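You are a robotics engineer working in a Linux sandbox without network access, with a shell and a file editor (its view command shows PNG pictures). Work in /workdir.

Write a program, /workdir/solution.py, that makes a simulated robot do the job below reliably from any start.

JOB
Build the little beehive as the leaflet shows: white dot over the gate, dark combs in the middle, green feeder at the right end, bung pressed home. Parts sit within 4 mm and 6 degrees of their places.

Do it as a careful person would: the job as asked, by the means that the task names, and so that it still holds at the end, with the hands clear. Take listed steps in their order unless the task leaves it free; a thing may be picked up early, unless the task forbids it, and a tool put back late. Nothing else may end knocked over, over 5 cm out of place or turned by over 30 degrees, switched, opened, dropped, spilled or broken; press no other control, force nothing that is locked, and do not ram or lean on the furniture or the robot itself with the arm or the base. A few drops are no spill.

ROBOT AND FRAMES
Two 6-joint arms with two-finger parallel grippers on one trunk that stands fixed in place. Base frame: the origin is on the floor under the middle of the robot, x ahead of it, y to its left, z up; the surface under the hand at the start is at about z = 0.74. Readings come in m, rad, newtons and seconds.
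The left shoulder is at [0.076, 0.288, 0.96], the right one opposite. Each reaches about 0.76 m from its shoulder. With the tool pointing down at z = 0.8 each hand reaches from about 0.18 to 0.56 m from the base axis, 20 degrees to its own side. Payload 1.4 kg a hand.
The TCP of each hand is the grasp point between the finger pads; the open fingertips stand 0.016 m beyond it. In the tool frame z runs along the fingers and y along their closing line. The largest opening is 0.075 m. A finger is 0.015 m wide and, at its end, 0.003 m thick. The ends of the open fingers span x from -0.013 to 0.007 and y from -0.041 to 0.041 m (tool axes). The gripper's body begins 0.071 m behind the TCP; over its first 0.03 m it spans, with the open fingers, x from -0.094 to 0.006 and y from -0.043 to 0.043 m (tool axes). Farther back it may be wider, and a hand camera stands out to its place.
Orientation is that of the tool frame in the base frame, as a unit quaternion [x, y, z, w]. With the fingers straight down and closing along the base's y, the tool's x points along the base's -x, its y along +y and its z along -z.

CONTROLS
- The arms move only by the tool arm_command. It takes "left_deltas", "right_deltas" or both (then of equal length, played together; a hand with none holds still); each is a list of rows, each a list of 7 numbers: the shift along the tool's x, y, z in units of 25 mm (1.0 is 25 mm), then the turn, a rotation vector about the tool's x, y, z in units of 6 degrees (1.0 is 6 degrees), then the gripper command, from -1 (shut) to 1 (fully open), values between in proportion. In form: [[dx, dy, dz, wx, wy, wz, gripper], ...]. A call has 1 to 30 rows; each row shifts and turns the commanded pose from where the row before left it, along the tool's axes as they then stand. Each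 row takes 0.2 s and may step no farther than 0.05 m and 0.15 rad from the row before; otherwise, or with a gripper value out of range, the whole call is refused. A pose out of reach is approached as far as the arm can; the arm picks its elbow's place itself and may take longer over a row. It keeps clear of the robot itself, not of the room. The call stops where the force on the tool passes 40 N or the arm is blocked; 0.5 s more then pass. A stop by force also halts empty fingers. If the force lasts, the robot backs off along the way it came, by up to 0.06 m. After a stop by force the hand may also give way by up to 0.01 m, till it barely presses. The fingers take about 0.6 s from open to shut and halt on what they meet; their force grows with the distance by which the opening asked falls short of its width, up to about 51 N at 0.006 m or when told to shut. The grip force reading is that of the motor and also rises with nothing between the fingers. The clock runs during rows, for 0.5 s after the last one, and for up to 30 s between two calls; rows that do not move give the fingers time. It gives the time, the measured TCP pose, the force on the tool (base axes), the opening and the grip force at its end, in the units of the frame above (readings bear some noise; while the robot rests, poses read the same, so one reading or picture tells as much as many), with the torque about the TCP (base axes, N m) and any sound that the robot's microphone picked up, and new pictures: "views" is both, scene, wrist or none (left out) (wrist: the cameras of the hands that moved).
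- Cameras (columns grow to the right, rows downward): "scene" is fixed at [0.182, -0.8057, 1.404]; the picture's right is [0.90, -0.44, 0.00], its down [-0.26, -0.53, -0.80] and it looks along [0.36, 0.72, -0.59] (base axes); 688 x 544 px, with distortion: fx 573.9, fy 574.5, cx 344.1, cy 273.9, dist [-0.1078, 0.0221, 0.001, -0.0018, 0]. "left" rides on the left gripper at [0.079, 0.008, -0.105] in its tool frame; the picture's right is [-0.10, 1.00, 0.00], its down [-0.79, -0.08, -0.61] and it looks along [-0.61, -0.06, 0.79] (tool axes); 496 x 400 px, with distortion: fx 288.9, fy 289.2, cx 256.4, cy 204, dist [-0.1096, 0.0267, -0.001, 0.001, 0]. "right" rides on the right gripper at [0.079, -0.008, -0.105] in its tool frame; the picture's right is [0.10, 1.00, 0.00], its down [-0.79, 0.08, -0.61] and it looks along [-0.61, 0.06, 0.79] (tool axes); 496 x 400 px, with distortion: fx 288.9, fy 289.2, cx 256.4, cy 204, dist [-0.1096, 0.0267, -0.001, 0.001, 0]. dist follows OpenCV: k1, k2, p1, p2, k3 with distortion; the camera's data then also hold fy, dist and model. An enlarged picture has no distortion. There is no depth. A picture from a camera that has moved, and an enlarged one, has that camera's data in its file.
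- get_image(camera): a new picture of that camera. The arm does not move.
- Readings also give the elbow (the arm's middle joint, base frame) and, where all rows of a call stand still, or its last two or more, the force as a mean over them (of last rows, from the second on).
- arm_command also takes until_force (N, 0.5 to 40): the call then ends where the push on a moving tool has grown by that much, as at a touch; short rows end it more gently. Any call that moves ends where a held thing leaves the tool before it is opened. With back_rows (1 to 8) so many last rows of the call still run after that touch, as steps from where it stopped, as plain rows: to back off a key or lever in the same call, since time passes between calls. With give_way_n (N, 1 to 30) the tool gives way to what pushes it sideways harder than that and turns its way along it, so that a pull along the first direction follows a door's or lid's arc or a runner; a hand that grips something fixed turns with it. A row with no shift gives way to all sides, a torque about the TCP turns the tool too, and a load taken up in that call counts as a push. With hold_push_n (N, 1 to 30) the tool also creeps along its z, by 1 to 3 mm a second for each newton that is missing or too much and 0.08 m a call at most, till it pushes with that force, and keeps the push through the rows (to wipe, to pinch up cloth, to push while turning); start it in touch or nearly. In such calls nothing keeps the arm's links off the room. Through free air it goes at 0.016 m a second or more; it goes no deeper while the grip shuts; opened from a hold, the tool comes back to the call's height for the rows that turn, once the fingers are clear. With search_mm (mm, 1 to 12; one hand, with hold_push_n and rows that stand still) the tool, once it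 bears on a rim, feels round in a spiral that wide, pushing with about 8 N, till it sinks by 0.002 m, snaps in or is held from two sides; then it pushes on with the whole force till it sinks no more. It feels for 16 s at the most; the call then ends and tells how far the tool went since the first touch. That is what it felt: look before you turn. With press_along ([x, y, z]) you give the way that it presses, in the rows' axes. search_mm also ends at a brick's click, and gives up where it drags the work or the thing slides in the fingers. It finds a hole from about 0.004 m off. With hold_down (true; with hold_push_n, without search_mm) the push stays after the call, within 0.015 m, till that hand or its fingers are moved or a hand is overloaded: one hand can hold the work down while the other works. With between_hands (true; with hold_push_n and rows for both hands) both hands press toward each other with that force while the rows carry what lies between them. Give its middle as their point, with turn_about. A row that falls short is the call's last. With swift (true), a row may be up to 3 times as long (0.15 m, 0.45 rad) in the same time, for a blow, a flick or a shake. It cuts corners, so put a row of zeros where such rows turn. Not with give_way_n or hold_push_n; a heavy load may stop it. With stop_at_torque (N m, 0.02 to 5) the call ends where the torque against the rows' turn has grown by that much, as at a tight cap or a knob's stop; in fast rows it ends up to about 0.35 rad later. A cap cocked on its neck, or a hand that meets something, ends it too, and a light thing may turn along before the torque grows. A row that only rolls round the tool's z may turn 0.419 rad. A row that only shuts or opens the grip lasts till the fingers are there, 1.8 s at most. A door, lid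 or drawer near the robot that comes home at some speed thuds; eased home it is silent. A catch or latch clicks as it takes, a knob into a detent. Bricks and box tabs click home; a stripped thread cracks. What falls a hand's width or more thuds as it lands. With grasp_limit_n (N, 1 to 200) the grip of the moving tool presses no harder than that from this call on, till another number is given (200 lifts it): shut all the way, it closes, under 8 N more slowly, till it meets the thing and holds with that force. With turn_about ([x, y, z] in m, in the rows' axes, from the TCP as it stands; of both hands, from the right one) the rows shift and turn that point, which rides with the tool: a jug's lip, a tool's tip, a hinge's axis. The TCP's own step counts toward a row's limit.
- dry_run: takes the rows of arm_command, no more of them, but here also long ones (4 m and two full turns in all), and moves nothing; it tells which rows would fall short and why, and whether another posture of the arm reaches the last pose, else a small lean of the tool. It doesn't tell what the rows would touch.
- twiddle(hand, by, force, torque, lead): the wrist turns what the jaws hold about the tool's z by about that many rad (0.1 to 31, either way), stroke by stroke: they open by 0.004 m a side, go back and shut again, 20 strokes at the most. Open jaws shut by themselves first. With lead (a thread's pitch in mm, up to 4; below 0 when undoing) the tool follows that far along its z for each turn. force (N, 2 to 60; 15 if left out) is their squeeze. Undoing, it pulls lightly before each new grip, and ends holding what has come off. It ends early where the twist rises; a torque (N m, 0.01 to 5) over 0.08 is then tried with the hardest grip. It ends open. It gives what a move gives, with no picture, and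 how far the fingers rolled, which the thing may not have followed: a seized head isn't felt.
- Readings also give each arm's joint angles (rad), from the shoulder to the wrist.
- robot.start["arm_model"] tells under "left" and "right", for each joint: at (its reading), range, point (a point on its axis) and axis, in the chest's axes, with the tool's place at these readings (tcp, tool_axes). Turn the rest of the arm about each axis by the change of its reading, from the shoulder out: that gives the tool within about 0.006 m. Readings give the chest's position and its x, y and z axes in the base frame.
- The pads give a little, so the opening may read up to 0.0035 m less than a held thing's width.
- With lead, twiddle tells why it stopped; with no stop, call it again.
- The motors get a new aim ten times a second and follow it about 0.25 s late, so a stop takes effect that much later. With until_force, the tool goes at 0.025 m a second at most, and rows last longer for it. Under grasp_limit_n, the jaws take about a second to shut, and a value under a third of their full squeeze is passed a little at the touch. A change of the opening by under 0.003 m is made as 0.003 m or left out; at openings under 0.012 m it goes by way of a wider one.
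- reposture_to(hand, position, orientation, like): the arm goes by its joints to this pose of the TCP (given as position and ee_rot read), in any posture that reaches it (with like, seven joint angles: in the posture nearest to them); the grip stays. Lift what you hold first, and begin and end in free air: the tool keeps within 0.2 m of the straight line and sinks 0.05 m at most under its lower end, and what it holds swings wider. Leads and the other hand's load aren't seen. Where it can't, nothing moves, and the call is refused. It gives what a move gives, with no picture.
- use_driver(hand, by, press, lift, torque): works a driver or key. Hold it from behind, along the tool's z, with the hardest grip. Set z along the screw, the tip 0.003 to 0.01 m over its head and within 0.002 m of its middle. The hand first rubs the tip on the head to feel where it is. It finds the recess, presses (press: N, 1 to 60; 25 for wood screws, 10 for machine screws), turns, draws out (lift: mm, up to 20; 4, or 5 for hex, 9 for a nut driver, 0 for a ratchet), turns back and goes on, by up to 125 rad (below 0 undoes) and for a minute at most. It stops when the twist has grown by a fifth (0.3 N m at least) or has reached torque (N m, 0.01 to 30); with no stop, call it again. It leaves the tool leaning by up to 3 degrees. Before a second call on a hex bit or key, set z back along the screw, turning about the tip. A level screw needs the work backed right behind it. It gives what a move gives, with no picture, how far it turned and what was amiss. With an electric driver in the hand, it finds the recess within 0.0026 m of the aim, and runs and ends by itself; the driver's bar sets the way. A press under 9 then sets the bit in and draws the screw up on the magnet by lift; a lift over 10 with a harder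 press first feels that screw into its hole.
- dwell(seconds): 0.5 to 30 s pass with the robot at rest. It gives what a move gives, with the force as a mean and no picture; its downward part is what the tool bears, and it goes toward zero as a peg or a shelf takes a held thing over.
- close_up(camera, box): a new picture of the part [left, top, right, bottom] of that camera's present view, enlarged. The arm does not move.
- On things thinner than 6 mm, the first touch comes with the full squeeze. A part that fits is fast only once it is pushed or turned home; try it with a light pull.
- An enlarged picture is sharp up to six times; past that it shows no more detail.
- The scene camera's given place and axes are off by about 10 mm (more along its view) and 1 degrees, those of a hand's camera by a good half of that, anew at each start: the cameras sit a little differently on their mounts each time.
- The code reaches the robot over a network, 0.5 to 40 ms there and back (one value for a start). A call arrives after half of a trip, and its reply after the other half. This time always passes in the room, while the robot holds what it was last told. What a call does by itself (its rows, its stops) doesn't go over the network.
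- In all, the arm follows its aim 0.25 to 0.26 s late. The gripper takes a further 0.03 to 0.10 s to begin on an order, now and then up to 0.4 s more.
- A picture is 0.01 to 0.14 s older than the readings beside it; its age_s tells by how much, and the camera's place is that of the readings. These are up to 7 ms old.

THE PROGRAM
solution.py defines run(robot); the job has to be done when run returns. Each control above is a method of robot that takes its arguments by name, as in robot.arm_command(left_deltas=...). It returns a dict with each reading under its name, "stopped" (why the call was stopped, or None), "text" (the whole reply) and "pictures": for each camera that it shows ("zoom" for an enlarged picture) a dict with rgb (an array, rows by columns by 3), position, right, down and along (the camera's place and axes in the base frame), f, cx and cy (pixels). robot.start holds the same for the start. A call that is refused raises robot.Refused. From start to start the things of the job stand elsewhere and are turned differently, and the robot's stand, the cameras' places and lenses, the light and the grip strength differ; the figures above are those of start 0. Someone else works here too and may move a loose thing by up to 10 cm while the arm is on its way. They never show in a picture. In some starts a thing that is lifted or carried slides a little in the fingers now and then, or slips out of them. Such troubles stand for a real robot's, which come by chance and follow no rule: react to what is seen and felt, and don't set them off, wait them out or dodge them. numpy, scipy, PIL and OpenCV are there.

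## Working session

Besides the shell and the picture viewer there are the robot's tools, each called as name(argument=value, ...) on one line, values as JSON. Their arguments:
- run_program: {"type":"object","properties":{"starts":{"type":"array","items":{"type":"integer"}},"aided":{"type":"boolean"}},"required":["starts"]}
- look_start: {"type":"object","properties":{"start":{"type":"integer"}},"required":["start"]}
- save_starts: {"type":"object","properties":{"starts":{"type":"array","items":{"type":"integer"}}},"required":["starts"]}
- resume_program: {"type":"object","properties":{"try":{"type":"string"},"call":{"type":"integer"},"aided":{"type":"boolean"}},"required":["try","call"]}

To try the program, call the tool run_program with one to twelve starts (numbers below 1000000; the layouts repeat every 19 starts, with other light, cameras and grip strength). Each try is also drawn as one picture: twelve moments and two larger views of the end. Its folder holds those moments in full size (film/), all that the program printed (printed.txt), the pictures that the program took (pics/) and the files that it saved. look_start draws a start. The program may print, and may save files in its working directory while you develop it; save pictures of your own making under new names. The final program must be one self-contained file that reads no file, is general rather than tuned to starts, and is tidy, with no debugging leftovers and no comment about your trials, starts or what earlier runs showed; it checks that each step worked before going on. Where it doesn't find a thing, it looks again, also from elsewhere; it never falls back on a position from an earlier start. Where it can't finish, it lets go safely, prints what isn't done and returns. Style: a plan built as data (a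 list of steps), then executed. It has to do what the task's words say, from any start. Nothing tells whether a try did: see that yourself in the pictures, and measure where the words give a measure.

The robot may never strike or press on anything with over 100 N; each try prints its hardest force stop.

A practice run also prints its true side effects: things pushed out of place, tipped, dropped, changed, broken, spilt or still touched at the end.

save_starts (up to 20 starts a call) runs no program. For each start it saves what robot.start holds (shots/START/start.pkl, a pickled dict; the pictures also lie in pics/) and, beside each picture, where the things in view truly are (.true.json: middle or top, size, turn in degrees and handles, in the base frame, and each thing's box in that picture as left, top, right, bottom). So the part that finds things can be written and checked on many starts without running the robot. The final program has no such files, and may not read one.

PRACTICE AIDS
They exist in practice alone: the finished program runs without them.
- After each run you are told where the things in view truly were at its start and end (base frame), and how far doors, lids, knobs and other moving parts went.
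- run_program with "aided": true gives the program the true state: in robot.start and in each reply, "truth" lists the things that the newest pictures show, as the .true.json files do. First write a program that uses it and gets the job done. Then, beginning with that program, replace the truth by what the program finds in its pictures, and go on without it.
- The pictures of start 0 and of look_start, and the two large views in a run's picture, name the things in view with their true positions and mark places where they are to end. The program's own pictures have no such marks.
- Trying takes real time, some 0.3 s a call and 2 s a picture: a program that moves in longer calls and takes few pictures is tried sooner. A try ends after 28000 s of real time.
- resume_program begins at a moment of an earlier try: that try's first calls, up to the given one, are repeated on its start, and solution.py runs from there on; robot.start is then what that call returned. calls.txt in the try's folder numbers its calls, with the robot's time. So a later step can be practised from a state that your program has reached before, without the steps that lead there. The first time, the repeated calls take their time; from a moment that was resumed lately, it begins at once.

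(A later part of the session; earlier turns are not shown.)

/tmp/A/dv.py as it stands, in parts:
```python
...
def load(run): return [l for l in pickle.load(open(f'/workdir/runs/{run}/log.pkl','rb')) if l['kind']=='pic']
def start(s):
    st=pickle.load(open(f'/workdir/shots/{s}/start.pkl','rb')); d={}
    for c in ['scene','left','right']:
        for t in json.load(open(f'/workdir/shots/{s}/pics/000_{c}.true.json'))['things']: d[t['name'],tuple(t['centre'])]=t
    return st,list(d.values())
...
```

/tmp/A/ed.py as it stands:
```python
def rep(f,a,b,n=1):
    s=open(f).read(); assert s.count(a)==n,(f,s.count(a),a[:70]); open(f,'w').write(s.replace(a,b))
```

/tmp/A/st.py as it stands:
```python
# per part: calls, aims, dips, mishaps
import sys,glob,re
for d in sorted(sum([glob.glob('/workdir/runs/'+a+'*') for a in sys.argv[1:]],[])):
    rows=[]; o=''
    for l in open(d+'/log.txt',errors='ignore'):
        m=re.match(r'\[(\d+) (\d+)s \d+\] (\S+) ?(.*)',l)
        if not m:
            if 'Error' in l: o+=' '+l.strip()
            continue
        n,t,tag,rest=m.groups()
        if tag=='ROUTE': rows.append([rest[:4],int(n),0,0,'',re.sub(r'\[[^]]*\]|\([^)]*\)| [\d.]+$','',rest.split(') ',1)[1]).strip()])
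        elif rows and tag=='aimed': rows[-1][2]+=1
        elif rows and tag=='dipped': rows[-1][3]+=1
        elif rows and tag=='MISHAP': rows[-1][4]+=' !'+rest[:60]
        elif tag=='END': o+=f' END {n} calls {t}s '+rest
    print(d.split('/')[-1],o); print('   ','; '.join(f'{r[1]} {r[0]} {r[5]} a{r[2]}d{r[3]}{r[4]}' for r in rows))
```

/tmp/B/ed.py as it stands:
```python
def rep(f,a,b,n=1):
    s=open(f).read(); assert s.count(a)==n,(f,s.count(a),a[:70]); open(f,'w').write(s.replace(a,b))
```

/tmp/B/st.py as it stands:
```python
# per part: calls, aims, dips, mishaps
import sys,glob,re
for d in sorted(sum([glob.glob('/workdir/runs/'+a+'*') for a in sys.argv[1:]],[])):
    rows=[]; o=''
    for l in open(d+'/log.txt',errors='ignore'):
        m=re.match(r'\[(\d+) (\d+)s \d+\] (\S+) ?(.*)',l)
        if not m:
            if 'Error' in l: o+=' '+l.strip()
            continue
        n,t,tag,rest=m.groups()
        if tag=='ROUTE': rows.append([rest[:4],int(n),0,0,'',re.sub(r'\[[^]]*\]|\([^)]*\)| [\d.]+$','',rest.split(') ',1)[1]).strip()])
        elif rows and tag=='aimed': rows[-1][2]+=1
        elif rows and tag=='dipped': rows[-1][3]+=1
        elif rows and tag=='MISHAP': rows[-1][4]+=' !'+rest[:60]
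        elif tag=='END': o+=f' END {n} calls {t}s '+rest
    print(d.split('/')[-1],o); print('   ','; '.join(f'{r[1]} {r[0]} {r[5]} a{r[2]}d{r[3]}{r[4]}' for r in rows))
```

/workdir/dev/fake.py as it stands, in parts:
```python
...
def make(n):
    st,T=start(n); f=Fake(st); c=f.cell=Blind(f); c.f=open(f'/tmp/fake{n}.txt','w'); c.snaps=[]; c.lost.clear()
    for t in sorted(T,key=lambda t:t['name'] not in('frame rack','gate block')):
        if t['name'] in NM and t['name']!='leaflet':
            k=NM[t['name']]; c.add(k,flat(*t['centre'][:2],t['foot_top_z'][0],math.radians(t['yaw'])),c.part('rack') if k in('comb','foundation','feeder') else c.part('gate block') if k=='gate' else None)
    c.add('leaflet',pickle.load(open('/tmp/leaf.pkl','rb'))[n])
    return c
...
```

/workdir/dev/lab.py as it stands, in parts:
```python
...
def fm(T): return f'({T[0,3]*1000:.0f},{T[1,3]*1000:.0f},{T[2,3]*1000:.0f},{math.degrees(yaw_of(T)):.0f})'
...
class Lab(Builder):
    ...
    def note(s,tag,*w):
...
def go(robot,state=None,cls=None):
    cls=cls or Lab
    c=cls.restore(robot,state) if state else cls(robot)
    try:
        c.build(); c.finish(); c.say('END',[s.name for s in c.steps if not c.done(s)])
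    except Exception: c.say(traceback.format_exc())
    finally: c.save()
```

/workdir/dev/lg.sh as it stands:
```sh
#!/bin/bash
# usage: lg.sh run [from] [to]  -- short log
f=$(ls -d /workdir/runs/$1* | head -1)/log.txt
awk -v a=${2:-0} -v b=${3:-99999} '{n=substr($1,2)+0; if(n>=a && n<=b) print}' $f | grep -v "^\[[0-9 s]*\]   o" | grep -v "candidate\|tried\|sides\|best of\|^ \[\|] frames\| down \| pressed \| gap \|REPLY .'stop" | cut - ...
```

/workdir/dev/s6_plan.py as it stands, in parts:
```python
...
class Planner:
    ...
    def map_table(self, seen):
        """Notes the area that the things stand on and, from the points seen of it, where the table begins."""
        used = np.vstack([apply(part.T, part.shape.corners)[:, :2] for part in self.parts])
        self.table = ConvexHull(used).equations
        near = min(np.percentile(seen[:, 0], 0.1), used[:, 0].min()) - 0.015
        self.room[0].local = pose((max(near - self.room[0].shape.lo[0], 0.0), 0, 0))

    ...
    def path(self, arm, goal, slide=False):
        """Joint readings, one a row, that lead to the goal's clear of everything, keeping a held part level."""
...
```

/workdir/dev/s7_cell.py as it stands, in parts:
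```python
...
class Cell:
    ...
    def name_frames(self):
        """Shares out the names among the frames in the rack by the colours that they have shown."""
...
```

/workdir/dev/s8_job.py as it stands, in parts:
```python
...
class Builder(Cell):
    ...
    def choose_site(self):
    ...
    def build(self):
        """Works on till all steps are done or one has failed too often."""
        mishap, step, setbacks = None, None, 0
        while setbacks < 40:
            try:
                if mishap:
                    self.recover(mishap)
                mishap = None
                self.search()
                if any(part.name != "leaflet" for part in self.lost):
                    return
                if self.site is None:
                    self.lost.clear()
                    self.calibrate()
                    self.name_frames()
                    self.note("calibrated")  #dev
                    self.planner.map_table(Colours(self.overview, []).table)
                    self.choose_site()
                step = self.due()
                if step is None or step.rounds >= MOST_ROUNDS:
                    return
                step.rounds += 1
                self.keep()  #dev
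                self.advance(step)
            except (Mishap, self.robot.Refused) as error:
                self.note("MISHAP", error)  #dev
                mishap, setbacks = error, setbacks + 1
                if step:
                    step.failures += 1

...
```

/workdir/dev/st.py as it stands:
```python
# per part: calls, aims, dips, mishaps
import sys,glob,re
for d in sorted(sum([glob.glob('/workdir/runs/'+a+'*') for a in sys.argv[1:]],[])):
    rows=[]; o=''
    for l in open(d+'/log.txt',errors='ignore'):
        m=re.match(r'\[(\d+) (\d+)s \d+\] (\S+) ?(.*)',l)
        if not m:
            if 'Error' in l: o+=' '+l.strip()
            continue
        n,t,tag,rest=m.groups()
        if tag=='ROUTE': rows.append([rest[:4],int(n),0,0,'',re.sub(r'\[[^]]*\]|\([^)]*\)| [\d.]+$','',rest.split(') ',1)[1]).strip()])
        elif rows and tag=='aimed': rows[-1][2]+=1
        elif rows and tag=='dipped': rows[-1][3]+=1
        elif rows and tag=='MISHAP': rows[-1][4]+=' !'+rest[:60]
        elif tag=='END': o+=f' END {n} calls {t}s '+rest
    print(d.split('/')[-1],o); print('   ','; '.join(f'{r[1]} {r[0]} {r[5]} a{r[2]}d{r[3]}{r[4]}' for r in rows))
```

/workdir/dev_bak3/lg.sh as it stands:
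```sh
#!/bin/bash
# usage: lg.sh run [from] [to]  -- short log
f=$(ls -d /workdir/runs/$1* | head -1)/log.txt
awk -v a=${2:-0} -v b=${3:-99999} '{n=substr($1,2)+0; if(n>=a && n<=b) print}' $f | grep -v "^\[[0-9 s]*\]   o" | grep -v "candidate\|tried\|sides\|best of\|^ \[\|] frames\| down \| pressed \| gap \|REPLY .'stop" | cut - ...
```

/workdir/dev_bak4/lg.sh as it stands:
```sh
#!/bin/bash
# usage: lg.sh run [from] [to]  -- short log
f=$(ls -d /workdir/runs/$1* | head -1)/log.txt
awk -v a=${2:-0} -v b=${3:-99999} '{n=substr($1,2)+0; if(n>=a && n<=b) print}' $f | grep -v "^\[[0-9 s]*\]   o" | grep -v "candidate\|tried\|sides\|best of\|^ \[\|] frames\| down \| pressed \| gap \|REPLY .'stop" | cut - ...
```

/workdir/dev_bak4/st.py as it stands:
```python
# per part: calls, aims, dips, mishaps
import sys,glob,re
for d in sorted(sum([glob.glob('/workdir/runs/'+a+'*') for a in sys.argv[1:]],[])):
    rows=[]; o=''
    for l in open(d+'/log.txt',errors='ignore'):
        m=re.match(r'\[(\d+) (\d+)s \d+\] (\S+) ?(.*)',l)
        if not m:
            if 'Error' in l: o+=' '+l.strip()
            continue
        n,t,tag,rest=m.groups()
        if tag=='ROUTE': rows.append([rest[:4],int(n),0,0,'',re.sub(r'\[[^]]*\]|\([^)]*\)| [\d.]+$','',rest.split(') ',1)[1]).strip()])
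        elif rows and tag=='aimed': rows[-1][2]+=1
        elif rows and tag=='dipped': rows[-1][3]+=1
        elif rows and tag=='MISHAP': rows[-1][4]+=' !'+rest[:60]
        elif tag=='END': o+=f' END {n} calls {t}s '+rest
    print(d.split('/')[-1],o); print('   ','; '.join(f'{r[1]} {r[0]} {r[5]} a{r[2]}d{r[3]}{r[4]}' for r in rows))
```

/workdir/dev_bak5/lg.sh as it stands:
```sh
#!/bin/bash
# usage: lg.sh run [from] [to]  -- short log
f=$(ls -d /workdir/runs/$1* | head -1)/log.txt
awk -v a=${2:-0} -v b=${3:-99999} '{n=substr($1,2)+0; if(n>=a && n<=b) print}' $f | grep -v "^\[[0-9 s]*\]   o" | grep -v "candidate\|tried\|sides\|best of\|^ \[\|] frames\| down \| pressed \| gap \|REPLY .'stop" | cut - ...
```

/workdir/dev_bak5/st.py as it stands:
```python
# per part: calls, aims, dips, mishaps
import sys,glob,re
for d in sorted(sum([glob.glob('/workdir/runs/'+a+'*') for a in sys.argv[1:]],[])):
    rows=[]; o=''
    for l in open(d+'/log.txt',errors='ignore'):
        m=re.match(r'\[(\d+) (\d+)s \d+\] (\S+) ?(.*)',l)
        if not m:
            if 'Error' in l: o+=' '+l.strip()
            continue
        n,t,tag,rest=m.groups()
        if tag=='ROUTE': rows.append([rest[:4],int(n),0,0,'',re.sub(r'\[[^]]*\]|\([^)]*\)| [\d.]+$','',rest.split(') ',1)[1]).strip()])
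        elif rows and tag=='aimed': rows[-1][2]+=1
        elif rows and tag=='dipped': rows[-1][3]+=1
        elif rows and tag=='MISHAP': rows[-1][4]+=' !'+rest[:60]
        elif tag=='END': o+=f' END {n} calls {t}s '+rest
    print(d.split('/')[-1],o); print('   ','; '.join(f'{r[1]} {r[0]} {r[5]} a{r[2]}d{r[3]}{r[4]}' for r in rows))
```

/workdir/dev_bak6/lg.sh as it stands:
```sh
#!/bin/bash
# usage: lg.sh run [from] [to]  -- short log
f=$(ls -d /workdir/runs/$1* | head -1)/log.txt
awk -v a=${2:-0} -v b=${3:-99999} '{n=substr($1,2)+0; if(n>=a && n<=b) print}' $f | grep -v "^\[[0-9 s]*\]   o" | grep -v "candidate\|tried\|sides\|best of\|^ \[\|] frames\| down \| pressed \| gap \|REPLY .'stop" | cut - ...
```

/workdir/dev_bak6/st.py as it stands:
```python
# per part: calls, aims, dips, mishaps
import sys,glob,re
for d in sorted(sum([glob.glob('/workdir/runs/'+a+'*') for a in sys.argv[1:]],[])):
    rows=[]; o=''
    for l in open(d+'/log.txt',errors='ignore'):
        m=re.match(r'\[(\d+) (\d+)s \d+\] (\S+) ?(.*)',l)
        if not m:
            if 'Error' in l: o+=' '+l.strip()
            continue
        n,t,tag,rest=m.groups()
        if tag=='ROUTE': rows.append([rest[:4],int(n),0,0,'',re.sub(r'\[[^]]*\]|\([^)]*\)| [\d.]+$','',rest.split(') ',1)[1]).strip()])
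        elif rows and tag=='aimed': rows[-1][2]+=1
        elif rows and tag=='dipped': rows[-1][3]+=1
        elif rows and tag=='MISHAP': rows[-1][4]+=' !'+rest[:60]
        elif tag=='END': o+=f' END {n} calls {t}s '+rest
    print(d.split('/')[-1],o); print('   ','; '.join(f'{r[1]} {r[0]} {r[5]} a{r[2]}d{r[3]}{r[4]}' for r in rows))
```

run_program(starts=[143,145,66,62], aided=true)

```text
start 143: the program ran to its end; ended at 151 s after 43 calls; force stops 0; side effects: none; picture: runs/028_start143/film.png
truly, at the start (base frame, m): hive floor middle [0.558, 0.176, 0.758], turned -94.0 degrees; entrance gate middle [0.341, 0.191, 0.765], turned -104.0 degrees; hive box middle [0.605, 0.484, 0.795], turned -88.0 degrees; foundation frame middle [0.377, -0.035, 0.797], turned -96.0 degrees; foundation frame middle [0.365, -0.158, 0.797], turned -96.0 degrees; comb frame middle [0.373, -0.076, 0.797], turned -96.0 degrees; comb frame middle [0.357, -0.239, 0.797], turned -96.0 degrees; foundation frame middle [0.361, -0.199, 0.797], turned -96.0 degrees; frame feeder middle [0.369, -0.117, 0.797], turned -96.0 degrees; crown board middle [0.375, 0.568, 0.752], turned -96.0 degrees; hive roof middle [0.591, -0.152, 0.785], turned -99.0 degrees; cork bung middle [0.394, 0.048, 0.755], turned 107.0 degrees; gate block middle [0.341, 0.191, 0.748], turned -104.0 degrees; frame rack middle [0.367, -0.137, 0.789], turned -96.0 degrees
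truly, at the end (base frame, m): hive floor middle [0.558, 0.176, 0.758], turned -94.0 degrees; entrance gate middle [0.341, 0.191, 0.765], turned -104.0 degrees; hive box middle [0.605, 0.484, 0.795], turned -88.0 degrees; foundation frame middle [0.377, -0.035, 0.797], turned -96.0 degrees; foundation frame middle [0.365, -0.158, 0.797], turned -96.0 degrees; comb frame middle [0.373, -0.076, 0.797], turned -96.0 degrees; comb frame middle [0.357, -0.239, 0.797], turned -96.0 degrees; foundation frame middle [0.361, -0.199, 0.797], turned -96.0 degrees; frame feeder middle [0.369, -0.117, 0.797], turned -96.0 degrees; crown board middle [0.375, 0.568, 0.752], turned -96.0 degrees; hive roof middle [0.591, -0.152, 0.785], turned -99.0 degrees; cork bung middle [0.394, 0.048, 0.755], turned 107.0 degrees; frame rack middle [0.367, -0.137, 0.789], turned -96.0 degrees; gate block middle [0.341, 0.191, 0.748], turned -104.0 degrees

start 145: the program ran to its end; ended at 93 s after 32 calls; force stops 0; side effects: none; picture: runs/028_start145/film.png
truly, at the start (base frame, m): hive floor middle [0.657, 0.002, 0.758], turned 87.0 degrees; entrance gate middle [0.478, -0.002, 0.765], turned -72.0 degrees; hive box middle [0.688, 0.391, 0.795], turned -110.0 degrees; foundation frame middle [0.484, -0.221, 0.797], turned -92.0 degrees; foundation frame middle [0.48, -0.344, 0.797], turned -92.0 degrees; comb frame middle [0.482, -0.262, 0.797], turned -92.0 degrees; comb frame middle [0.477, -0.426, 0.797], turned -92.0 degrees; foundation frame middle [0.478, -0.385, 0.797], turned -92.0 degrees; frame feeder middle [0.481, -0.303, 0.797], turned -92.0 degrees; crown board middle [0.473, 0.335, 0.752], turned -84.0 degrees; hive roof middle [0.737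, -0.389, 0.785], turned -57.0 degrees; cork bung middle [0.424, -0.147, 0.755], turned 13.0 degrees; gate block middle [0.478, -0.002, 0.748], turned -72.0 degrees; frame rack middle [0.48, -0.324, 0.789], turned -92.0 degrees
truly, at the end (base frame, m): hive floor middle [0.657, 0.002, 0.758], turned 87.0 degrees; entrance gate middle [0.478, -0.002, 0.765], turned -72.0 degrees; hive box middle [0.688, 0.391, 0.795], turned -110.0 degrees; foundation frame middle [0.484, -0.221, 0.797], turned -92.0 degrees; foundation frame middle [0.48, -0.344, 0.797], turned -92.0 degrees; comb frame middle [0.482, -0.262, 0.797], turned -92.0 degrees; comb frame middle [0.477, -0.426, 0.797], turned -92.0 degrees; foundation frame middle [0.478, -0.385, 0.797], turned -92.0 degrees; frame feeder middle [0.481, -0.303, 0.797], turned -92.0 degrees; crown board middle [0.473, 0.335, 0.752], turned -84.0 degrees; hive roof middle [0.737, -0.389, 0.785], turned -57.0 degrees; cork bung middle [0.424, -0.147, 0.755], turned 13.0 degrees; gate block middle [0.478, -0.002, 0.748], turned -72.0 degrees; frame rack middle [0.48, -0.324, 0.789], turned -92.0 degrees

start 66: the program ran to its end; ended at 103 s after 37 calls; force stops 0; side effects: none; picture: runs/028_start66/film.png
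truly, at the start (base frame, m): hive floor middle [0.539, 0.099, 0.758], turned -85.0 degrees; entrance gate middle [0.378, 0.164, 0.765], turned -89.0 degrees; hive box middle [0.641, 0.508, 0.795], turned -140.0 degrees; foundation frame middle [0.374, -0.1, 0.797], turned -86.0 degrees; foundation frame middle [0.383, -0.223, 0.797], turned -86.0 degrees; comb frame middle [0.377, -0.141, 0.797], turned -86.0 degrees; comb frame middle [0.388, -0.304, 0.797], turned -86.0 degrees; foundation frame middle [0.386, -0.263, 0.797], turned -86.0 degrees; frame feeder middle [0.38, -0.182, 0.797], turned -86.0 degrees; crown board middle [0.362, 0.378, 0.752], turned -88.0 degrees; hive roof middle [0.652, -0.267, 0.785], turned 7.0 degrees; cork bung middle [0.365, 0.043, 0.755], turned -30.0 degrees; gate block middle [0.378, 0.164, 0.748], turned -89.0 degrees; frame rack middle [0.381, -0.202, 0.789], turned -86.0 degrees
truly, at the end (base frame, m): hive floor middle [0.539, 0.099, 0.758], turned -85.0 degrees; entrance gate middle [0.378, 0.164, 0.765], turned -89.0 degrees; hive box middle [0.641, 0.508, 0.795], turned -140.0 degrees; foundation frame middle [0.374, -0.1, 0.797], turned -86.0 degrees; foundation frame middle [0.383, -0.223, 0.797], turned -86.0 degrees; comb frame middle [0.377, -0.141, 0.797], turned -86.0 degrees; comb frame middle [0.388, -0.304, 0.797], turned -86.0 degrees; foundation frame middle [0.386, -0.263, 0.797], turned -86.0 degrees; frame feeder middle [0.38, -0.182, 0.797], turned -86.0 degrees; crown board middle [0.362, 0.378, 0.752], turned -88.0 degrees; hive roof middle [0.652, -0.267, 0.785], turned 7.0 degrees; cork bung middle [0.365, 0.043, 0.755], turned -30.0 degrees; frame rack middle [0.381, -0.202, 0.789], turned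 -86.0 degrees; gate block middle [0.378, 0.164, 0.748], turned -89.0 degrees

start 62: the program ran to its end; ended at 106 s after 41 calls; force stops 0; side effects: none; picture: runs/028_start62/film.png
truly, at the start (base frame, m): hive floor middle [0.615, 0.051, 0.758], turned -88.0 degrees; entrance gate middle [0.426, 0.059, 0.765], turned -83.0 degrees; hive box middle [0.61, 0.371, 0.795], turned -83.0 degrees; foundation frame middle [0.422, -0.15, 0.797], turned -96.0 degrees; foundation frame middle [0.409, -0.272, 0.797], turned -96.0 degrees; comb frame middle [0.418, -0.191, 0.797], turned -96.0 degrees; comb frame middle [0.4, -0.354, 0.797], turned -96.0 degrees; foundation frame middle [0.405, -0.313, 0.797], turned -96.0 degrees; frame feeder middle [0.413, -0.232, 0.797], turned -96.0 degrees; crown board middle [0.415, 0.339, 0.752], turned -94.0 degrees; hive roof middle [0.657, -0.375, 0.785], turned 124.0 degrees; cork bung middle [0.431, -0.026, 0.755], turned -151.0 degrees; gate block middle [0.426, 0.059, 0.748], turned -83.0 degrees; frame rack middle [0.411, -0.252, 0.789], turned -96.0 degrees
truly, at the end (base frame, m): hive floor middle [0.615, 0.051, 0.758], turned -88.0 degrees; entrance gate middle [0.426, 0.059, 0.765], turned -83.0 degrees; hive box middle [0.61, 0.371, 0.795], turned -83.0 degrees; foundation frame middle [0.422, -0.15, 0.797], turned -96.0 degrees; foundation frame middle [0.409, -0.272, 0.797], turned -96.0 degrees; comb frame middle [0.418, -0.191, 0.797], turned -96.0 degrees; comb frame middle [0.4, -0.354, 0.797], turned -96.0 degrees; foundation frame middle [0.405, -0.313, 0.797], turned -96.0 degrees; frame feeder middle [0.413, -0.232, 0.797], turned -96.0 degrees; crown board middle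 [0.415, 0.339, 0.752], turned -94.0 degrees; hive roof middle [0.657, -0.375, 0.785], turned 124.0 degrees; cork bung middle [0.431, -0.026, 0.755], turned -151.0 degrees; gate block middle [0.426, 0.059, 0.748], turned -83.0 degrees; frame rack middle [0.411, -0.252, 0.789], turned -96.0 degrees
```

```bash
cd /workdir/dev; for d in ../runs/028*; do echo -n "$(basename $d): "; grep "sides" $d/log.txt | sed -E 's/.*sides (...)[a-z]* \[ *([-0-9.]+) +([-0-9.]+) *\].*/\1 \2 \3/' | awk '{printf "%s%.0f ", substr($1,1,1), $2-$3}'; echo; grep FOUND $d/log.txt | cut -c1-200; done
# dev stub: go on to naming
python3 - <<'E'
from ed import rep
rep('s8_job.py','''                    self.name_frames()
                    self.note("calibrated")  #dev
''','''                    self.name_frames()
                    self.note("calibrated")  #dev
''')
E
grep -h "frames" ../runs/028*/log.txt | cut -c1-200
cat > /workdir/solution.py <<'E'
import sys; sys.path.insert(0,'/workdir/dev')
from lab import *
def run(robot):
    go(robot)
E
```

```text
028_start143: b18 f16 
[43 151s 140] FOUND  box 3,-0[18] flo 3,-0[16] cro 3,0 roo 2,-0 rac 3,0 com 3,1 fou 2,1 fou 3,0 fee 3,0 com 3,0 fou 3,0 bun 2,4 gat 2,0 gat 2,0 scene [ 4.9 -4.6 18.2 -0.8 -0.8  0.5]
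028_start145: b0 f23 b-18 
[32 93s 99] FOUND  box 1,0[18] roo 2,-0 rac 1,0 com 2,-0 fou 1,0 fou 2,0 fee 2,0 com 1,0 fou 2,0 flo 1,0[23] cro 1,-0 gat 1,-1 gat 1,-1 bun 2,-1 scene [ -1.2 -17.   19.   -0.1  -0.2  -0.2]
028_start62: b-18 f5 f4 f3 
[41 106s 114] FOUND  box 1,-1[18] cro 1,0 roo 2,0 rac 1,-0 com 1,-0 fou 2,-0 fou 2,-0 fee 2,-1 com 2,-0 fou 1,-0 flo 1,-1[12] gat 1,-0 gat 1,-0 bun 1,2 scene [ -6.4  -7.4 -26.8   2.    0.    0.1]
028_start66: b0 f28 b0 b-11 b0 b0 b0 b0 b0 b0 b7 
[37 103s 108] FOUND  box 2,-1[18] roo 2,-0 rac 2,-0 com 3,-0 fou 3,-0 fou 2,-0 fee 2,-0 com 2,-0 fou 2,-0 flo 1,-0[28] cro 1,0 gat 1,-1 gat 1,-1 bun 2,6 scene [-4.2 -8.3 -0.7  0.1 -1.  -0.4]
[43 151s 140] frames com[15.  0.  0.] fou[ 0.  0. 20.] fou[ 0.  0. 29.] fee[ 0. 40.  0.] com[60.  0.  0.] fou[ 0.  0. 66.]
[32 93s 99] frames com[44.  0.  1.] fou[ 0.  0. 48.] fou[ 0.  0. 54.] fee[ 0. 57.  0.] com[61.  0.  0.] fou[ 0.  0. 63.]
[41 106s 114] frames com[19.  0.  0.] fou[ 0.  0. 40.] fou[ 0.  0. 46.] fee[ 0. 51.  0.] com[47.  0.  0.] fou[ 0.  0. 61.]
[37 103s 108] frames com[34.  0.  0.] fou[ 0.  0. 36.] fou[ 0.  0. 36.] fee[ 0. 39.  0.] com[39.  0.  0.] fou[ 0.  0. 48.]
```

run_program(starts=[65,68,145,70,71,72], aided=true)

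```text
start 65: the program ran to its end; ended at 889 s after 445 calls; force stops 0; side effects: none; picture: runs/029_start65/film.png
truly, at the start (base frame, m): hive floor middle [0.664, 0.054, 0.758], turned -88.0 degrees; entrance gate middle [0.48, 0.104, 0.765], turned -88.0 degrees; hive box middle [0.737, 0.383, 0.795], turned 59.0 degrees; foundation frame middle [0.526, -0.189, 0.797], turned -93.0 degrees; foundation frame middle [0.52, -0.312, 0.797], turned -93.0 degrees; comb frame middle [0.524, -0.23, 0.797], turned -93.0 degrees; comb frame middle [0.516, -0.394, 0.797], turned -93.0 degrees; foundation frame middle [0.518, -0.353, 0.797], turned -93.0 degrees; frame feeder middle [0.522, -0.271, 0.797], turned -93.0 degrees; crown board middle [0.528, 0.34, 0.752], turned -90.0 degrees; hive roof middle [0.785, -0.306, 0.785], turned 175.0 degrees; cork bung middle [0.478, -0.085, 0.755], turned 69.0 degrees; gate block middle [0.48, 0.104, 0.748], turned -88.0 degrees; frame rack middle [0.521, -0.292, 0.789], turned -93.0 degrees
truly, at the end (base frame, m): hive floor middle [0.614, -0.025, 0.758], turned -42.0 degrees; entrance gate middle [0.569, -0.076, 0.778], turned 138.0 degrees; hive box middle [0.626, -0.013, 0.813], turned -42.0 degrees; hive roof middle [0.628, -0.013, 0.901], turned -42.0 degrees; frame rack middle [0.499, -0.291, 0.789], turned -92.0 degrees; gate block middle [0.48, 0.104, 0.748], turned -88.0 degrees
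The beehive is built.

start 68: the program ran to its end; ended at 789 s after 398 calls; force stops 0; side effects: none; picture: runs/029_start68/film.png
truly, at the start (base frame, m): hive floor middle [0.55, 0.019, 0.758], turned -89.0 degrees; entrance gate middle [0.382, -0.042, 0.765], turned -91.0 degrees; hive box middle [0.599, 0.364, 0.795], turned 15.0 degrees; foundation frame middle [0.377, -0.199, 0.797], turned -92.0 degrees; foundation frame middle [0.373, -0.322, 0.797], turned -92.0 degrees; comb frame middle [0.375, -0.24, 0.797], turned -92.0 degrees; comb frame middle [0.37, -0.404, 0.797], turned -92.0 degrees; foundation frame middle [0.371, -0.363, 0.797], turned -92.0 degrees; frame feeder middle [0.374, -0.281, 0.797], turned -92.0 degrees; crown board middle [0.363, 0.295, 0.752], turned -94.0 degrees; hive roof middle [0.607, -0.288, 0.785], turned -78.0 degrees; cork bung middle [0.297, -0.013, 0.755], turned 93.0 degrees; frame rack middle [0.373, -0.302, 0.789], turned -92.0 degrees; gate block middle [0.382, -0.042, 0.748], turned -91.0 degrees
truly, at the end (base frame, m): hive floor middle [0.521, 0.015, 0.758], turned -89.0 degrees; entrance gate middle [0.454, 0.014, 0.778], turned -89.0 degrees; hive box middle [0.538, 0.015, 0.813], turned -90.0 degrees; crown board middle [0.538, 0.015, 0.88], turned -90.0 degrees; hive roof middle [0.54, 0.016, 0.901], turned 91.0 degrees; cork bung middle [0.538, 0.015, 0.893], turned 166.0 degrees; frame rack middle [0.376, -0.302, 0.789], turned -92.0 degrees
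The beehive is built.

start 145: the program ran to its end; ended at 476 s after 273 calls; force stops 0; side effects: none; picture: runs/029_start145/film.png
truly, at the start (base frame, m): hive floor middle [0.657, 0.002, 0.758], turned 87.0 degrees; entrance gate middle [0.478, -0.002, 0.765], turned -72.0 degrees; hive box middle [0.688, 0.391, 0.795], turned -110.0 degrees; foundation frame middle [0.484, -0.221, 0.797], turned -92.0 degrees; foundation frame middle [0.48, -0.344, 0.797], turned -92.0 degrees; comb frame middle [0.482, -0.262, 0.797], turned -92.0 degrees; comb frame middle [0.477, -0.426, 0.797], turned -92.0 degrees; foundation frame middle [0.478, -0.385, 0.797], turned -92.0 degrees; frame feeder middle [0.481, -0.303, 0.797], turned -92.0 degrees; crown board middle [0.473, 0.335, 0.752], turned -84.0 degrees; hive roof middle [0.737, -0.389, 0.785], turned -57.0 degrees; cork bung middle [0.424, -0.147, 0.755], turned 13.0 degrees; gate block middle [0.478, -0.002, 0.748], turned -72.0 degrees; frame rack middle [0.48, -0.324, 0.789], turned -92.0 degrees
truly, at the end (base frame, m): hive floor middle [0.65, 0.016, 0.758], turned 122.0 degrees; entrance gate middle [0.591, 0.183, 0.759], turned 35.0 degrees; hive box middle [0.688, 0.391, 0.795], turned -110.0 degrees; foundation frame middle [0.484, -0.221, 0.797], turned -92.0 degrees; foundation frame middle [0.48, -0.344, 0.797], turned -92.0 degrees; comb frame middle [0.482, -0.262, 0.797], turned -92.0 degrees; comb frame middle [0.477, -0.426, 0.797], turned -92.0 degrees; foundation frame middle [0.478, -0.385, 0.797], turned -92.0 degrees; frame feeder middle [0.481, -0.303, 0.797], turned -92.0 degrees; crown board middle [0.473, 0.335, 0.752], turned -84.0 degrees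; hive roof middle [0.737, -0.389, 0.785], turned -57.0 degrees; cork bung middle [0.424, -0.147, 0.755], turned 13.0 degrees; frame rack middle [0.48, -0.324, 0.789], turned -92.0 degrees
Not done: floor, gate, box, comb, comb, foundation, foundation, foundation, feeder, crown board, bung, roof

start 70: the program ran to its end; ended at 854 s after 423 calls; force stops 0; side effects: none; picture: runs/029_start70/film.png
truly, at the start (base frame, m): hive floor middle [0.6, -0.007, 0.758], turned -16.0 degrees; entrance gate middle [0.392, 0.012, 0.765], turned -62.0 degrees; hive box middle [0.714, 0.358, 0.795], turned -103.0 degrees; foundation frame middle [0.434, -0.235, 0.797], turned -94.0 degrees; foundation frame middle [0.424, -0.358, 0.797], turned -94.0 degrees; comb frame middle [0.431, -0.276, 0.797], turned -94.0 degrees; comb frame middle [0.418, -0.44, 0.797], turned -94.0 degrees; foundation frame middle [0.421, -0.399, 0.797], turned -94.0 degrees; frame feeder middle [0.427, -0.317, 0.797], turned -94.0 degrees; crown board middle [0.46, 0.356, 0.752], turned -122.0 degrees; hive roof middle [0.711, -0.42, 0.785], turned -124.0 degrees; cork bung middle [0.372, -0.096, 0.755], turned -130.0 degrees; gate block middle [0.392, 0.012, 0.748], turned -62.0 degrees; frame rack middle [0.426, -0.338, 0.789], turned -94.0 degrees
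truly, at the end (base frame, m): hive floor middle [0.582, -0.074, 0.758], turned -98.0 degrees; entrance gate middle [0.515, -0.065, 0.778], turned -98.0 degrees; hive box middle [0.599, -0.075, 0.813], turned -98.0 degrees; crown board middle [0.599, -0.076, 0.88], turned -98.0 degrees; hive roof middle [0.6, -0.075, 0.901], turned -97.0 degrees; frame rack middle [0.428, -0.339, 0.789], turned -94.0 degrees; gate block middle [0.389, 0.011, 0.748], turned -62.0 degrees
The beehive is built.

start 71: the program did not end by itself; ended at 106 s after 35 calls; force stops 0; side effects: none; picture: runs/029_start71/film.png
truly, at the start (base frame, m): hive floor middle [0.547, 0.054, 0.758], turned -86.0 degrees; entrance gate middle [0.374, 0.077, 0.765], turned -97.0 degrees; hive box middle [0.611, 0.351, 0.795], turned -92.0 degrees; foundation frame middle [0.371, -0.185, 0.797], turned -86.0 degrees; foundation frame middle [0.379, -0.308, 0.797], turned -86.0 degrees; comb frame middle [0.374, -0.226, 0.797], turned -86.0 degrees; comb frame middle [0.385, -0.39, 0.797], turned -86.0 degrees; foundation frame middle [0.382, -0.349, 0.797], turned -86.0 degrees; frame feeder middle [0.376, -0.267, 0.797], turned -86.0 degrees; crown board middle [0.41, 0.417, 0.752], turned 81.0 degrees; hive roof middle [0.57, -0.274, 0.785], turned -89.0 degrees; cork bung middle [0.299, 0.032, 0.755], turned -84.0 degrees; frame rack middle [0.378, -0.287, 0.789], turned -86.0 degrees; gate block middle [0.374, 0.077, 0.748], turned -97.0 degrees
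truly, at the end (base frame, m): hive floor middle [0.547, 0.054, 0.758], turned -86.0 degrees; entrance gate middle [0.374, 0.077, 0.765], turned -97.0 degrees; hive box middle [0.611, 0.351, 0.795], turned -92.0 degrees; foundation frame middle [0.371, -0.185, 0.797], turned -86.0 degrees; foundation frame middle [0.379, -0.308, 0.797], turned -86.0 degrees; comb frame middle [0.374, -0.226, 0.797], turned -86.0 degrees; comb frame middle [0.385, -0.39, 0.797], turned -86.0 degrees; foundation frame middle [0.382, -0.349, 0.797], turned -86.0 degrees; frame feeder middle [0.376, -0.267, 0.797], turned -86.0 degrees; crown board middle [0.41, 0.417, 0.752], turned 81.0 degrees; hive roof middle [0.57, -0.274, 0.785], turned -89.0 degrees; cork bung middle [0.299, 0.032, 0.755], turned -84.0 degrees; gate block middle [0.374, 0.077, 0.748], turned -97.0 degrees; frame rack middle [0.378, -0.287, 0.789], turned -86.0 degrees

start 72: the program ran to its end; ended at 952 s after 475 calls; force stops 0; side effects: none; picture: runs/029_start72/film.png
truly, at the start (base frame, m): hive floor middle [0.601, 0.065, 0.758], turned 167.0 degrees; entrance gate middle [0.364, 0.097, 0.765], turned -73.0 degrees; hive box middle [0.658, 0.345, 0.795], turned -84.0 degrees; foundation frame middle [0.475, -0.2, 0.797], turned -95.0 degrees; foundation frame middle [0.464, -0.323, 0.797], turned -95.0 degrees; comb frame middle [0.471, -0.241, 0.797], turned -95.0 degrees; comb frame middle [0.456, -0.404, 0.797], turned -95.0 degrees; foundation frame middle [0.46, -0.363, 0.797], turned -95.0 degrees; frame feeder middle [0.467, -0.282, 0.797], turned -95.0 degrees; crown board middle [0.466, 0.406, 0.752], turned -89.0 degrees; hive roof middle [0.665, -0.24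, 0.785], turned -86.0 degrees; cork bung middle [0.465, -0.111, 0.755], turned -37.0 degrees; gate block middle [0.364, 0.097, 0.748], turned -73.0 degrees; frame rack middle [0.466, -0.302, 0.789], turned -95.0 degrees
truly, at the end (base frame, m): hive floor middle [0.517, 0.063, 0.758], turned -91.0 degrees; entrance gate middle [0.449, 0.063, 0.778], turned -91.0 degrees; hive box middle [0.535, 0.063, 0.813], turned -91.0 degrees; crown board middle [0.535, 0.061, 0.88], turned -91.0 degrees; hive roof middle [0.535, 0.063, 0.901], turned -90.0 degrees; cork bung middle [0.535, 0.061, 0.893], turned -28.0 degrees; frame rack middle [0.468, -0.31, 0.789], turned -95.0 degrees
The beehive is built.
```

```bash
cd /workdir/dev; python3 st.py 029; tail -5 ../runs/029_start71/log.txt | cut -c1-200; ls ../runs/029_start71 | head -50 | tr '\n' ' '; tail -5 ../runs/029_start71/printed.txt; dmesg 2>/dev/null | tail -3; free -m
```

```text
029_start145  END 273 calls 476s ['floor', 'gate', 'box', 'comb', 'comb', 'foundation', 'foundation', 'foundation', 'feeder', 'crown board', 'bung', 'roof']
    32 floo l35s> a0d0; 53 gate l54> a0d0 !the floor is not where it was; 71 gate NONE a0d0; 78 floo l35s>l25s> a0d0; 95 floo l25s>l25s> a0d0; 118 floo l25s>l25s> a0d0; 135 floo l25s>l25s> a0d0; 152 floo l25s>l25s> a0d0; 169 floo l25s>l25s> a0d0; 185 floo l25s>l25s> a0d0; 201 floo l25s>l25s> a0d0; 218 floo l25s>l25s> a0d0; 235 floo l25s>l25s> a0d0; 255 floo l25s>l25s> a0d0
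029_start65  END 445 calls 889s []
    31 floo l35s>l45s> a0d0; 51 floo l45> a0d0; 69 gate r45> a1d2; 102 box  l62> a1d1; 137 comb r54> a2d3; 169 comb r54> a2d2; 198 foun r45> a2d2; 227 foun r54> a2d2; 256 foun r54> a2d3; 288 feed r54> a2d2; 316 crow l54> a1d1; 344 bung r54> a1d1; 382 roof r70=l62> a4d2
029_start68  END 398 calls 789s []
    30 floo l12s> a0d0; 51 gate l12> a1d1; 74 box  l35> a1d1; 101 comb r45> a2d2; 135 comb r45> a2d3; 168 foun r62> a2d3; 203 foun r54> a2d2; 237 foun r35> a2d2; 269 feed r35> a2d2; 299 crow l35> a1d1; 325 bung l35> a1d1; 360 roof r62~15> a2d2
029_start70  END 423 calls 854s []
    31 floo r25s> a0d0; 50 gate r25> a1d2; 83 box  l62> a1d1; 117 comb r54> a2d2; 150 comb r45> a2d3; 181 foun r62> a2d3; 216 foun r54> a2d3; 245 foun r45> a2d3; 276 feed r35> a2d2; 308 crow l54> a1d1; 337 bung r45> a1d1; 381 roof r70~-15> a3d3
029_start71 
    
029_start72  END 475 calls 952s []
    30 floo l35s> a0d0; 51 gate l12> a1d1; 76 box  l45> a1d1; 103 comb r54> a2d3; 142 comb r45> a2d2; 173 foun r70> a3d5; 215 foun r62> a2d2; 245 foun r45> a2d2; 277 feed r35> a2d2; 311 crow l35> a2d1; 341 bung l35> a0d0 !the fingers did not get to the bung; 357 bung r45> a0d0 !the fingers did not get to the bung; 372 bung l45> a1d1; 405 crow l35> a1d1; 439 roof r70~-28> a2d2
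[31 94s 112]   o14  righ[ 3.4  3.3  4.5 -1.   4.7 -1.4] roof[ 0.6 -3.6 -0.2 -0.   0.   0.3] leaf[-2.3  1.2  0.1 -0.  -0.   0.2] rack[-0.  -3.3  0.1  0.  -0.   0.3] floo[-0.8  2.   0.   0.  -0.   0.3] 
[33 100s 119]   o15  
[35 106s 127]   o16  
[35 106s 127] frames com[33.  0.  1.] fou[ 0.  0. 35.] fou[ 0.  0. 35.] fee[ 0. 38.  0.] com[40.  0.  0.] fou[ 0.  0. 43.]
[35 106s 127] FOUND  box 1,-1[18] roo 1,0 rac 1,-0 com 2,-0 fou 1,-0 fou 1,-0 fee 1,-0 com 1,-0 fou 1,-0 flo 1,0[27] cro 2,-0 gat 0,-0 gat 1,0 bun 0,0 scene [  4.4  -7.6 -14.7  -0.1   0.8  -0.3]
calls.txt film film.png log.txt o000.jpg o001.jpg o002.jpg o003.jpg o004.jpg o005.jpg o006.jpg o007.jpg o008.jpg o009.jpg o010.jpg o011.jpg o012.jpg o013.jpg o014.jpg o015.jpg o016.jpg pics printed.txt r000.jpg r001.jpg r002.jpg r003.jpg r004.jpg r005.jpg r006.jpg r007.jpg r008.jpg r009.jpg r010.jpg r011.jpg r012.jpg r013.jpg r014.jpg r015.jpg r016.jpg solution.py                total        used        free      shared  buff/cache   available
Mem:            3984         413        2746          13        1066        3571
Swap:              0           0           0
```

```bash
cd /workdir/dev; cat ../runs/029_start71/printed.txt | head; tail -3 ../runs/029_start71/calls.txt | cut -c1-200; export OMP_NUM_THREADS=1 OPENBLAS_NUM_THREADS=1; cat > t54.py <<'E'
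from fake import *
import resource,tracemalloc
import os; os.chdir('/tmp')
for n in eval(sys.argv[1]):
    c=make(n); c.planner.map_table(np.array([[0.3,0]]*5)); t=time.time()
    tracemalloc.start(); c.choose_site(); print(n,'peak MB',tracemalloc.get_traced_memory()[1]>>20,'rss',resource.getrusage(0).ru_maxrss>>10,round(time.time()-t),fm(c.site),c.planner.best); tracemalloc.stop()
E
python3 t54.py "[14,12,8]"; cat /sys/fs/cgroup/memory.max /sys/fs/cgroup/memory.peak /sys/fs/cgroup/memory.events 2>/dev/null; ulimit -a | grep -i "mem\|cpu"
```

```text
33 100.1 s get_image
34 105.8 s arm_command
35 105.9 s get_image
14 peak MB 1104 rss 1353 31 (503,10,740,-96) 19.481419012061647
12 peak MB 607 rss 1353 21 (599,80,740,122) 32.116546967064565
8 peak MB 558 rss 1353 20 (619,-20,740,-47) 44.31643331898347
max locked memory           (kbytes, -l) 8192
max memory size             (kbytes, -m) unlimited
cpu time                   (seconds, -t) unlimited
virtual memory              (kbytes, -v) unlimited
```

```bash
cd /workdir/dev; ./lg.sh 029_start145 32 120
```

```text
[32 92s 117] FOUND  box 1,0[18] roo 2,-0 rac 1,0 com 2,-0 fou 2,0 fou 3,0 fee 2,0 com 1,0 fou 2,0 flo 1,0[23] cro 1,-0 gat 1,-1 gat 1,-1 bun 2,-3 scen
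[32 92s 166] ROUTE floor (657,1,740,87) l35s[125  50]>(616,65,740,127) 1.5
[41 142s 204] at grasp [-1.2  0.2  0.2  0.1  0.  -0.2]
[53 159s 224] ROUTE gate (478,-2,746,108) l54[0 0]>(670,97,757,125) 1.7
[59 173s 236] at grasp [ 0.  -0.6  0.5  0.4  0.2 -0.1]
[67 185s 251] MISHAP the floor is not where it was
[71 185s 258] ROUTE gate (669,97,796,126) NONE 1.7
[78 203s 276] ROUTE floor (693,40,740,125) l35s[70 97]>(663,34,740,115)l25s[125  50]>(616,65,740,127) 12.1
[83 214s 285] at grasp [ 2.2 -0.6  0.3 -0.1 -0.1  0. ]
[95 229s 301] ROUTE floor (669,41,739,118) l25s[125  50]>(660,26,740,115)l25s[125  50]>(616,65,740,127) 11.8
[106 252s 321] at grasp [-0.2  1.   0.7 -0.2  0.6 -0.2]
[118 266s 340] ROUTE floor (664,32,739,116) l25s[125  50]>(656,34,740,123)l25s[70 97]>(616,65,740,127) 11.6
```

```bash
cd /workdir/dev; grep -H "MISHAP" ../runs/0{1[4-9],2[0-9]}*/log.txt | sed 's/.*runs\///; s/\/log.txt:/ /' | grep "not where\|slipped" | cut -c1-110 | tail -40; grep -n "" ../runs/029_start145/log.txt | awk -F'[][ ]' '$2>=60 && $2<=78' | cut -c1-230
```

```text
016_start39 [324 581s 730] MISHAP the crown board is not where it was
020_start44 [336 633s 691] MISHAP the crown board is not where it was
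020_start51 [480 809s 905] MISHAP the foundation is not where it was
020_start51 [541 913s 1015] MISHAP the foundation is not where it was
021_start59 [418 733s 882] MISHAP the feeder is not where it was
021_start59 [433 754s 915] MISHAP the feeder is not where it was
021_start60 [324 579s 689] MISHAP the feeder is not where it was
021_start73 [314 592s 662] MISHAP the comb is not where it was
021_start73 [317 595s 671] MISHAP the comb is not where it was
021_start73 [320 599s 679] MISHAP the comb is not where it was
021_start73 [333 623s 708] MISHAP the comb is not where it was
023_start62 [77 207s 330] MISHAP the box is not where it was
023_start62 [721 1280s 1605] MISHAP the crown board slipped out
023_start64 [43 146s 188] MISHAP the floor is not where it was
023_start66 [69 205s 308] MISHAP the floor is not where it was
029_start145 [67 185s 251] MISHAP the floor is not where it was
56:[60 174s 236] gap 0.007
57:[63 176s 240]   o27 flo:0.2/107/0.2 gat:0.9/62/0.8 BAD floor
58:[63 176s 241]   o29 gat:0.9/62/0.8 
59:[67 185s 251]   o31 flo:0.2/245/0.2 gat:0.8/65/0.8 left[ 2.5  0.  -0.7 -0.2 -0.2 -0.3] BAD floor
60:[67 185s 251]   o33 gat:0.8/65/0.8 left[ 2.4  0.  -0.8 -0.2 -0.1 -0.4] 
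61:[67 185s 251]   o35 flo:0.2/237/0.2 gat:0.9/64/0.8 floo[-13.4   7.    0.7   0.2   0.1   8.7] BAD floor
62:[67 185s 251]   o37 gat:0.9/64/0.8 
63:[67 185s 251] MISHAP the floor is not where it was
64:[68 185s 253]   o39  
65:[68 185s 254] candidate floor (614,58,739,125) 0.24 0.86
66:[69 185s 256] best of floor [1.7 2.1] 87 [   4.3   -1.7   -4.4   -0.2   -0.4 -175.4]
67:[69 185s 256] tried floor (613,63,735,-50) 0.25 0.21
68:[69 185s 256] candidate floor (658,1,740,87) 0.39 0.93
69:[70 185s 257] best of floor [3.6 2.9] 226 [14.2 16.2  2.8 -1.3 -0.1  2.6]
70:[70 185s 257] tried floor (642,16,743,90) 0.35 0.36
71:[70 185s 257] candidate floor (690,41,740,-52) 0.77 0.81
72:[71 185s 258] best of floor [6.3 9.3] 462 [  2.    2.5  -2.2  -0.3   0.3 177.2]
73:[71 185s 258] tried floor (693,41,738,125) 0.77 0.93
74:[71 185s 258]   o40  
75:[71 185s 258] sides floor [25.3  7.7] 17.59053897857666
76:[71 185s 258] ROUTE gate (669,97,796,126) NONE 1.7
77:[78 203s 276]   o41  
78:[78 203s 276] ROUTE floor (693,40,740,125) l35s[70 97]>(663,34,740,115)l25s[125  50]>(616,65,740,127) 12.1
```

View /workdir/runs/029_start145/film.png

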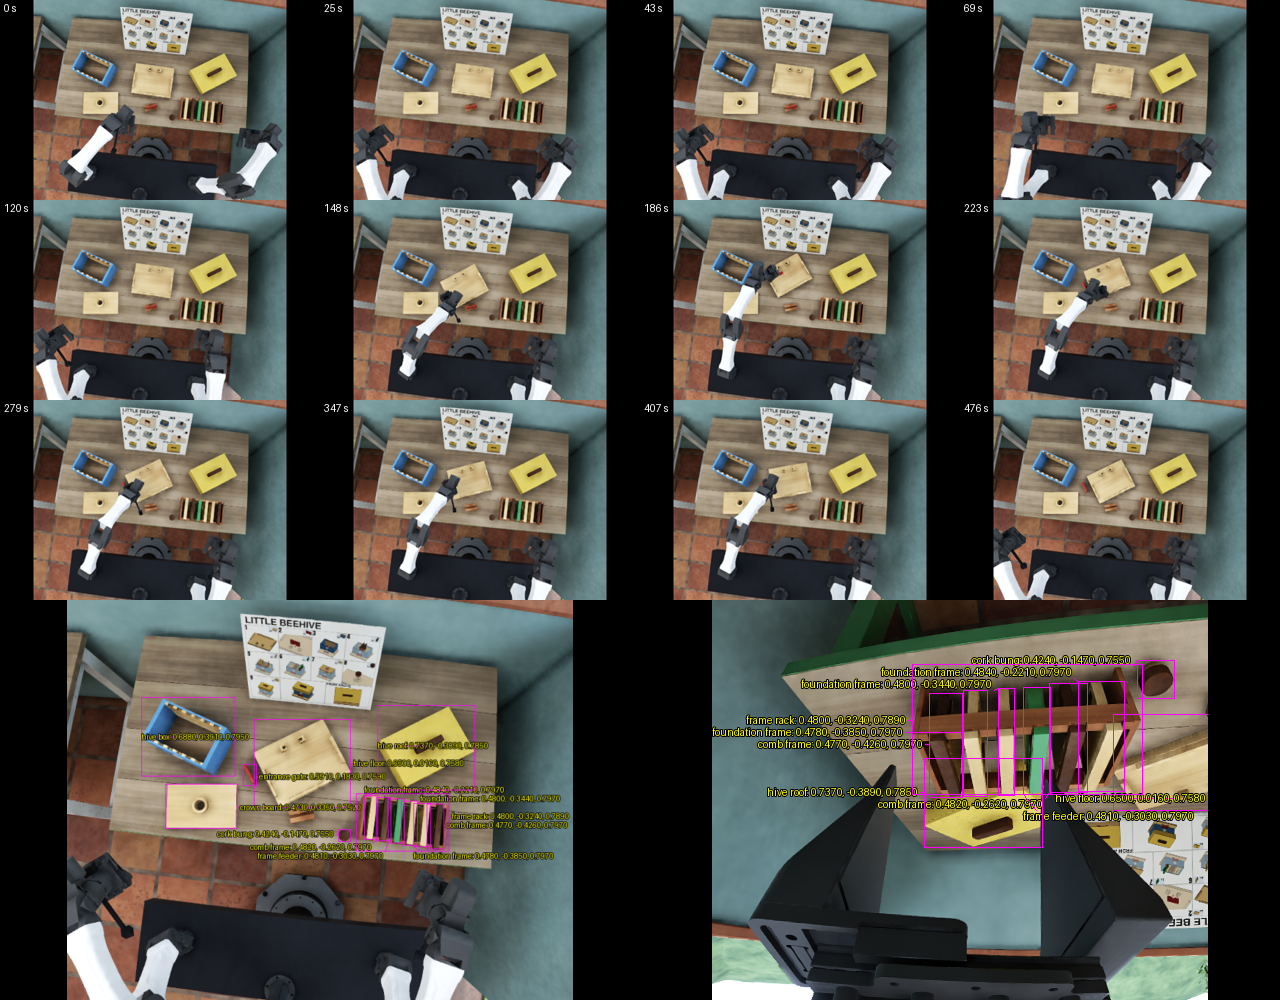

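```bash
cd /workdir/dev; cat > t55.py <<'E'
import pickle,glob,numpy as np,sys,os
for d in sorted(glob.glob('/workdir/runs/0*')):
    if not os.path.exists(d+'/log.pkl') or int(d.split('/')[-1][:3])<9: continue
    try: st,L=pickle.load(open(d+'/log.pkl','rb'))
    except Exception as e: continue
    if len(L)<45: continue
    last={}; shut=[]; out=[]; grips=0; was={'left':False,'right':False}
    for i,(n,k,r) in enumerate([('s',{},st)]+L):
        for h in was:
            if h+'_finger_gap' in r:
                c=r.get(h+'_gripper_force',0)>15
                if c and not was[h]: grips+=1
                was[h]=c
                if c: shut.append((i,np.array(r[h+'_position'])))
        for t in r.get('truth') or []:
            if 'frame' in t['name'] and t['name']!='frame rack': continue
            c=np.array(t['centre']); p=last.get(t['name'])
            if p is not None and np.linalg.norm(c-p[1])>0.015:
                held=[1 for j,q in shut if p[0]<=j<=i and min(np.linalg.norm(q-c),np.linalg.norm(q-p[1]))<max(t['size'][:2])*0.62+0.03]
                if not held: out.append(f"{t['name']} {np.linalg.norm(c-p[1])*1e3:.0f}mm dyaw{t['yaw']-p[2]:.0f} calls {p[0]}-{i} t{r.get('time_s',0):.0f} grips {grips}")
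            last[t['name']]=(i,c,t['yaw'])
    print(d.split('/')[-1],len(L),'; '.join(out[:4]))
E
python3 t55.py | cut -c1-220
```

```text
011_start11 301 
011_start2 346 
012_start10 190 
012_start11 497 
016_start39 491 crown board 81mm dyaw-1 calls 321-322 t581 grips 9
016_start42 688 
019_start42 178 
020_start44 573 crown board 69mm dyaw0 calls 332-333 t632 grips 9
020_start46 218 
020_start51 832 
020_start55 615 
021_start57 515 
021_start59 706 
021_start60 478 
021_start73 394 
023_start62 1114 hive box 79mm dyaw-1 calls 31-32 t132 grips 0
023_start64 479 hive floor 69mm dyaw-2 calls 31-32 t128 grips 0
023_start66 456 hive floor 63mm dyaw0 calls 56-57 t188 grips 1
023_start67 554 
023_start92 459 
027_start62 46 
029_start145 273 hive floor 81mm dyaw0 calls 53-54 t166 grips 1
029_start65 445 frame rack 15mm dyaw1 calls 389-390 t781 grips 14
029_start68 398 
029_start70 423 
029_start72 475 leaflet 24mm dyaw6 calls 447-448 t901 grips 14
```

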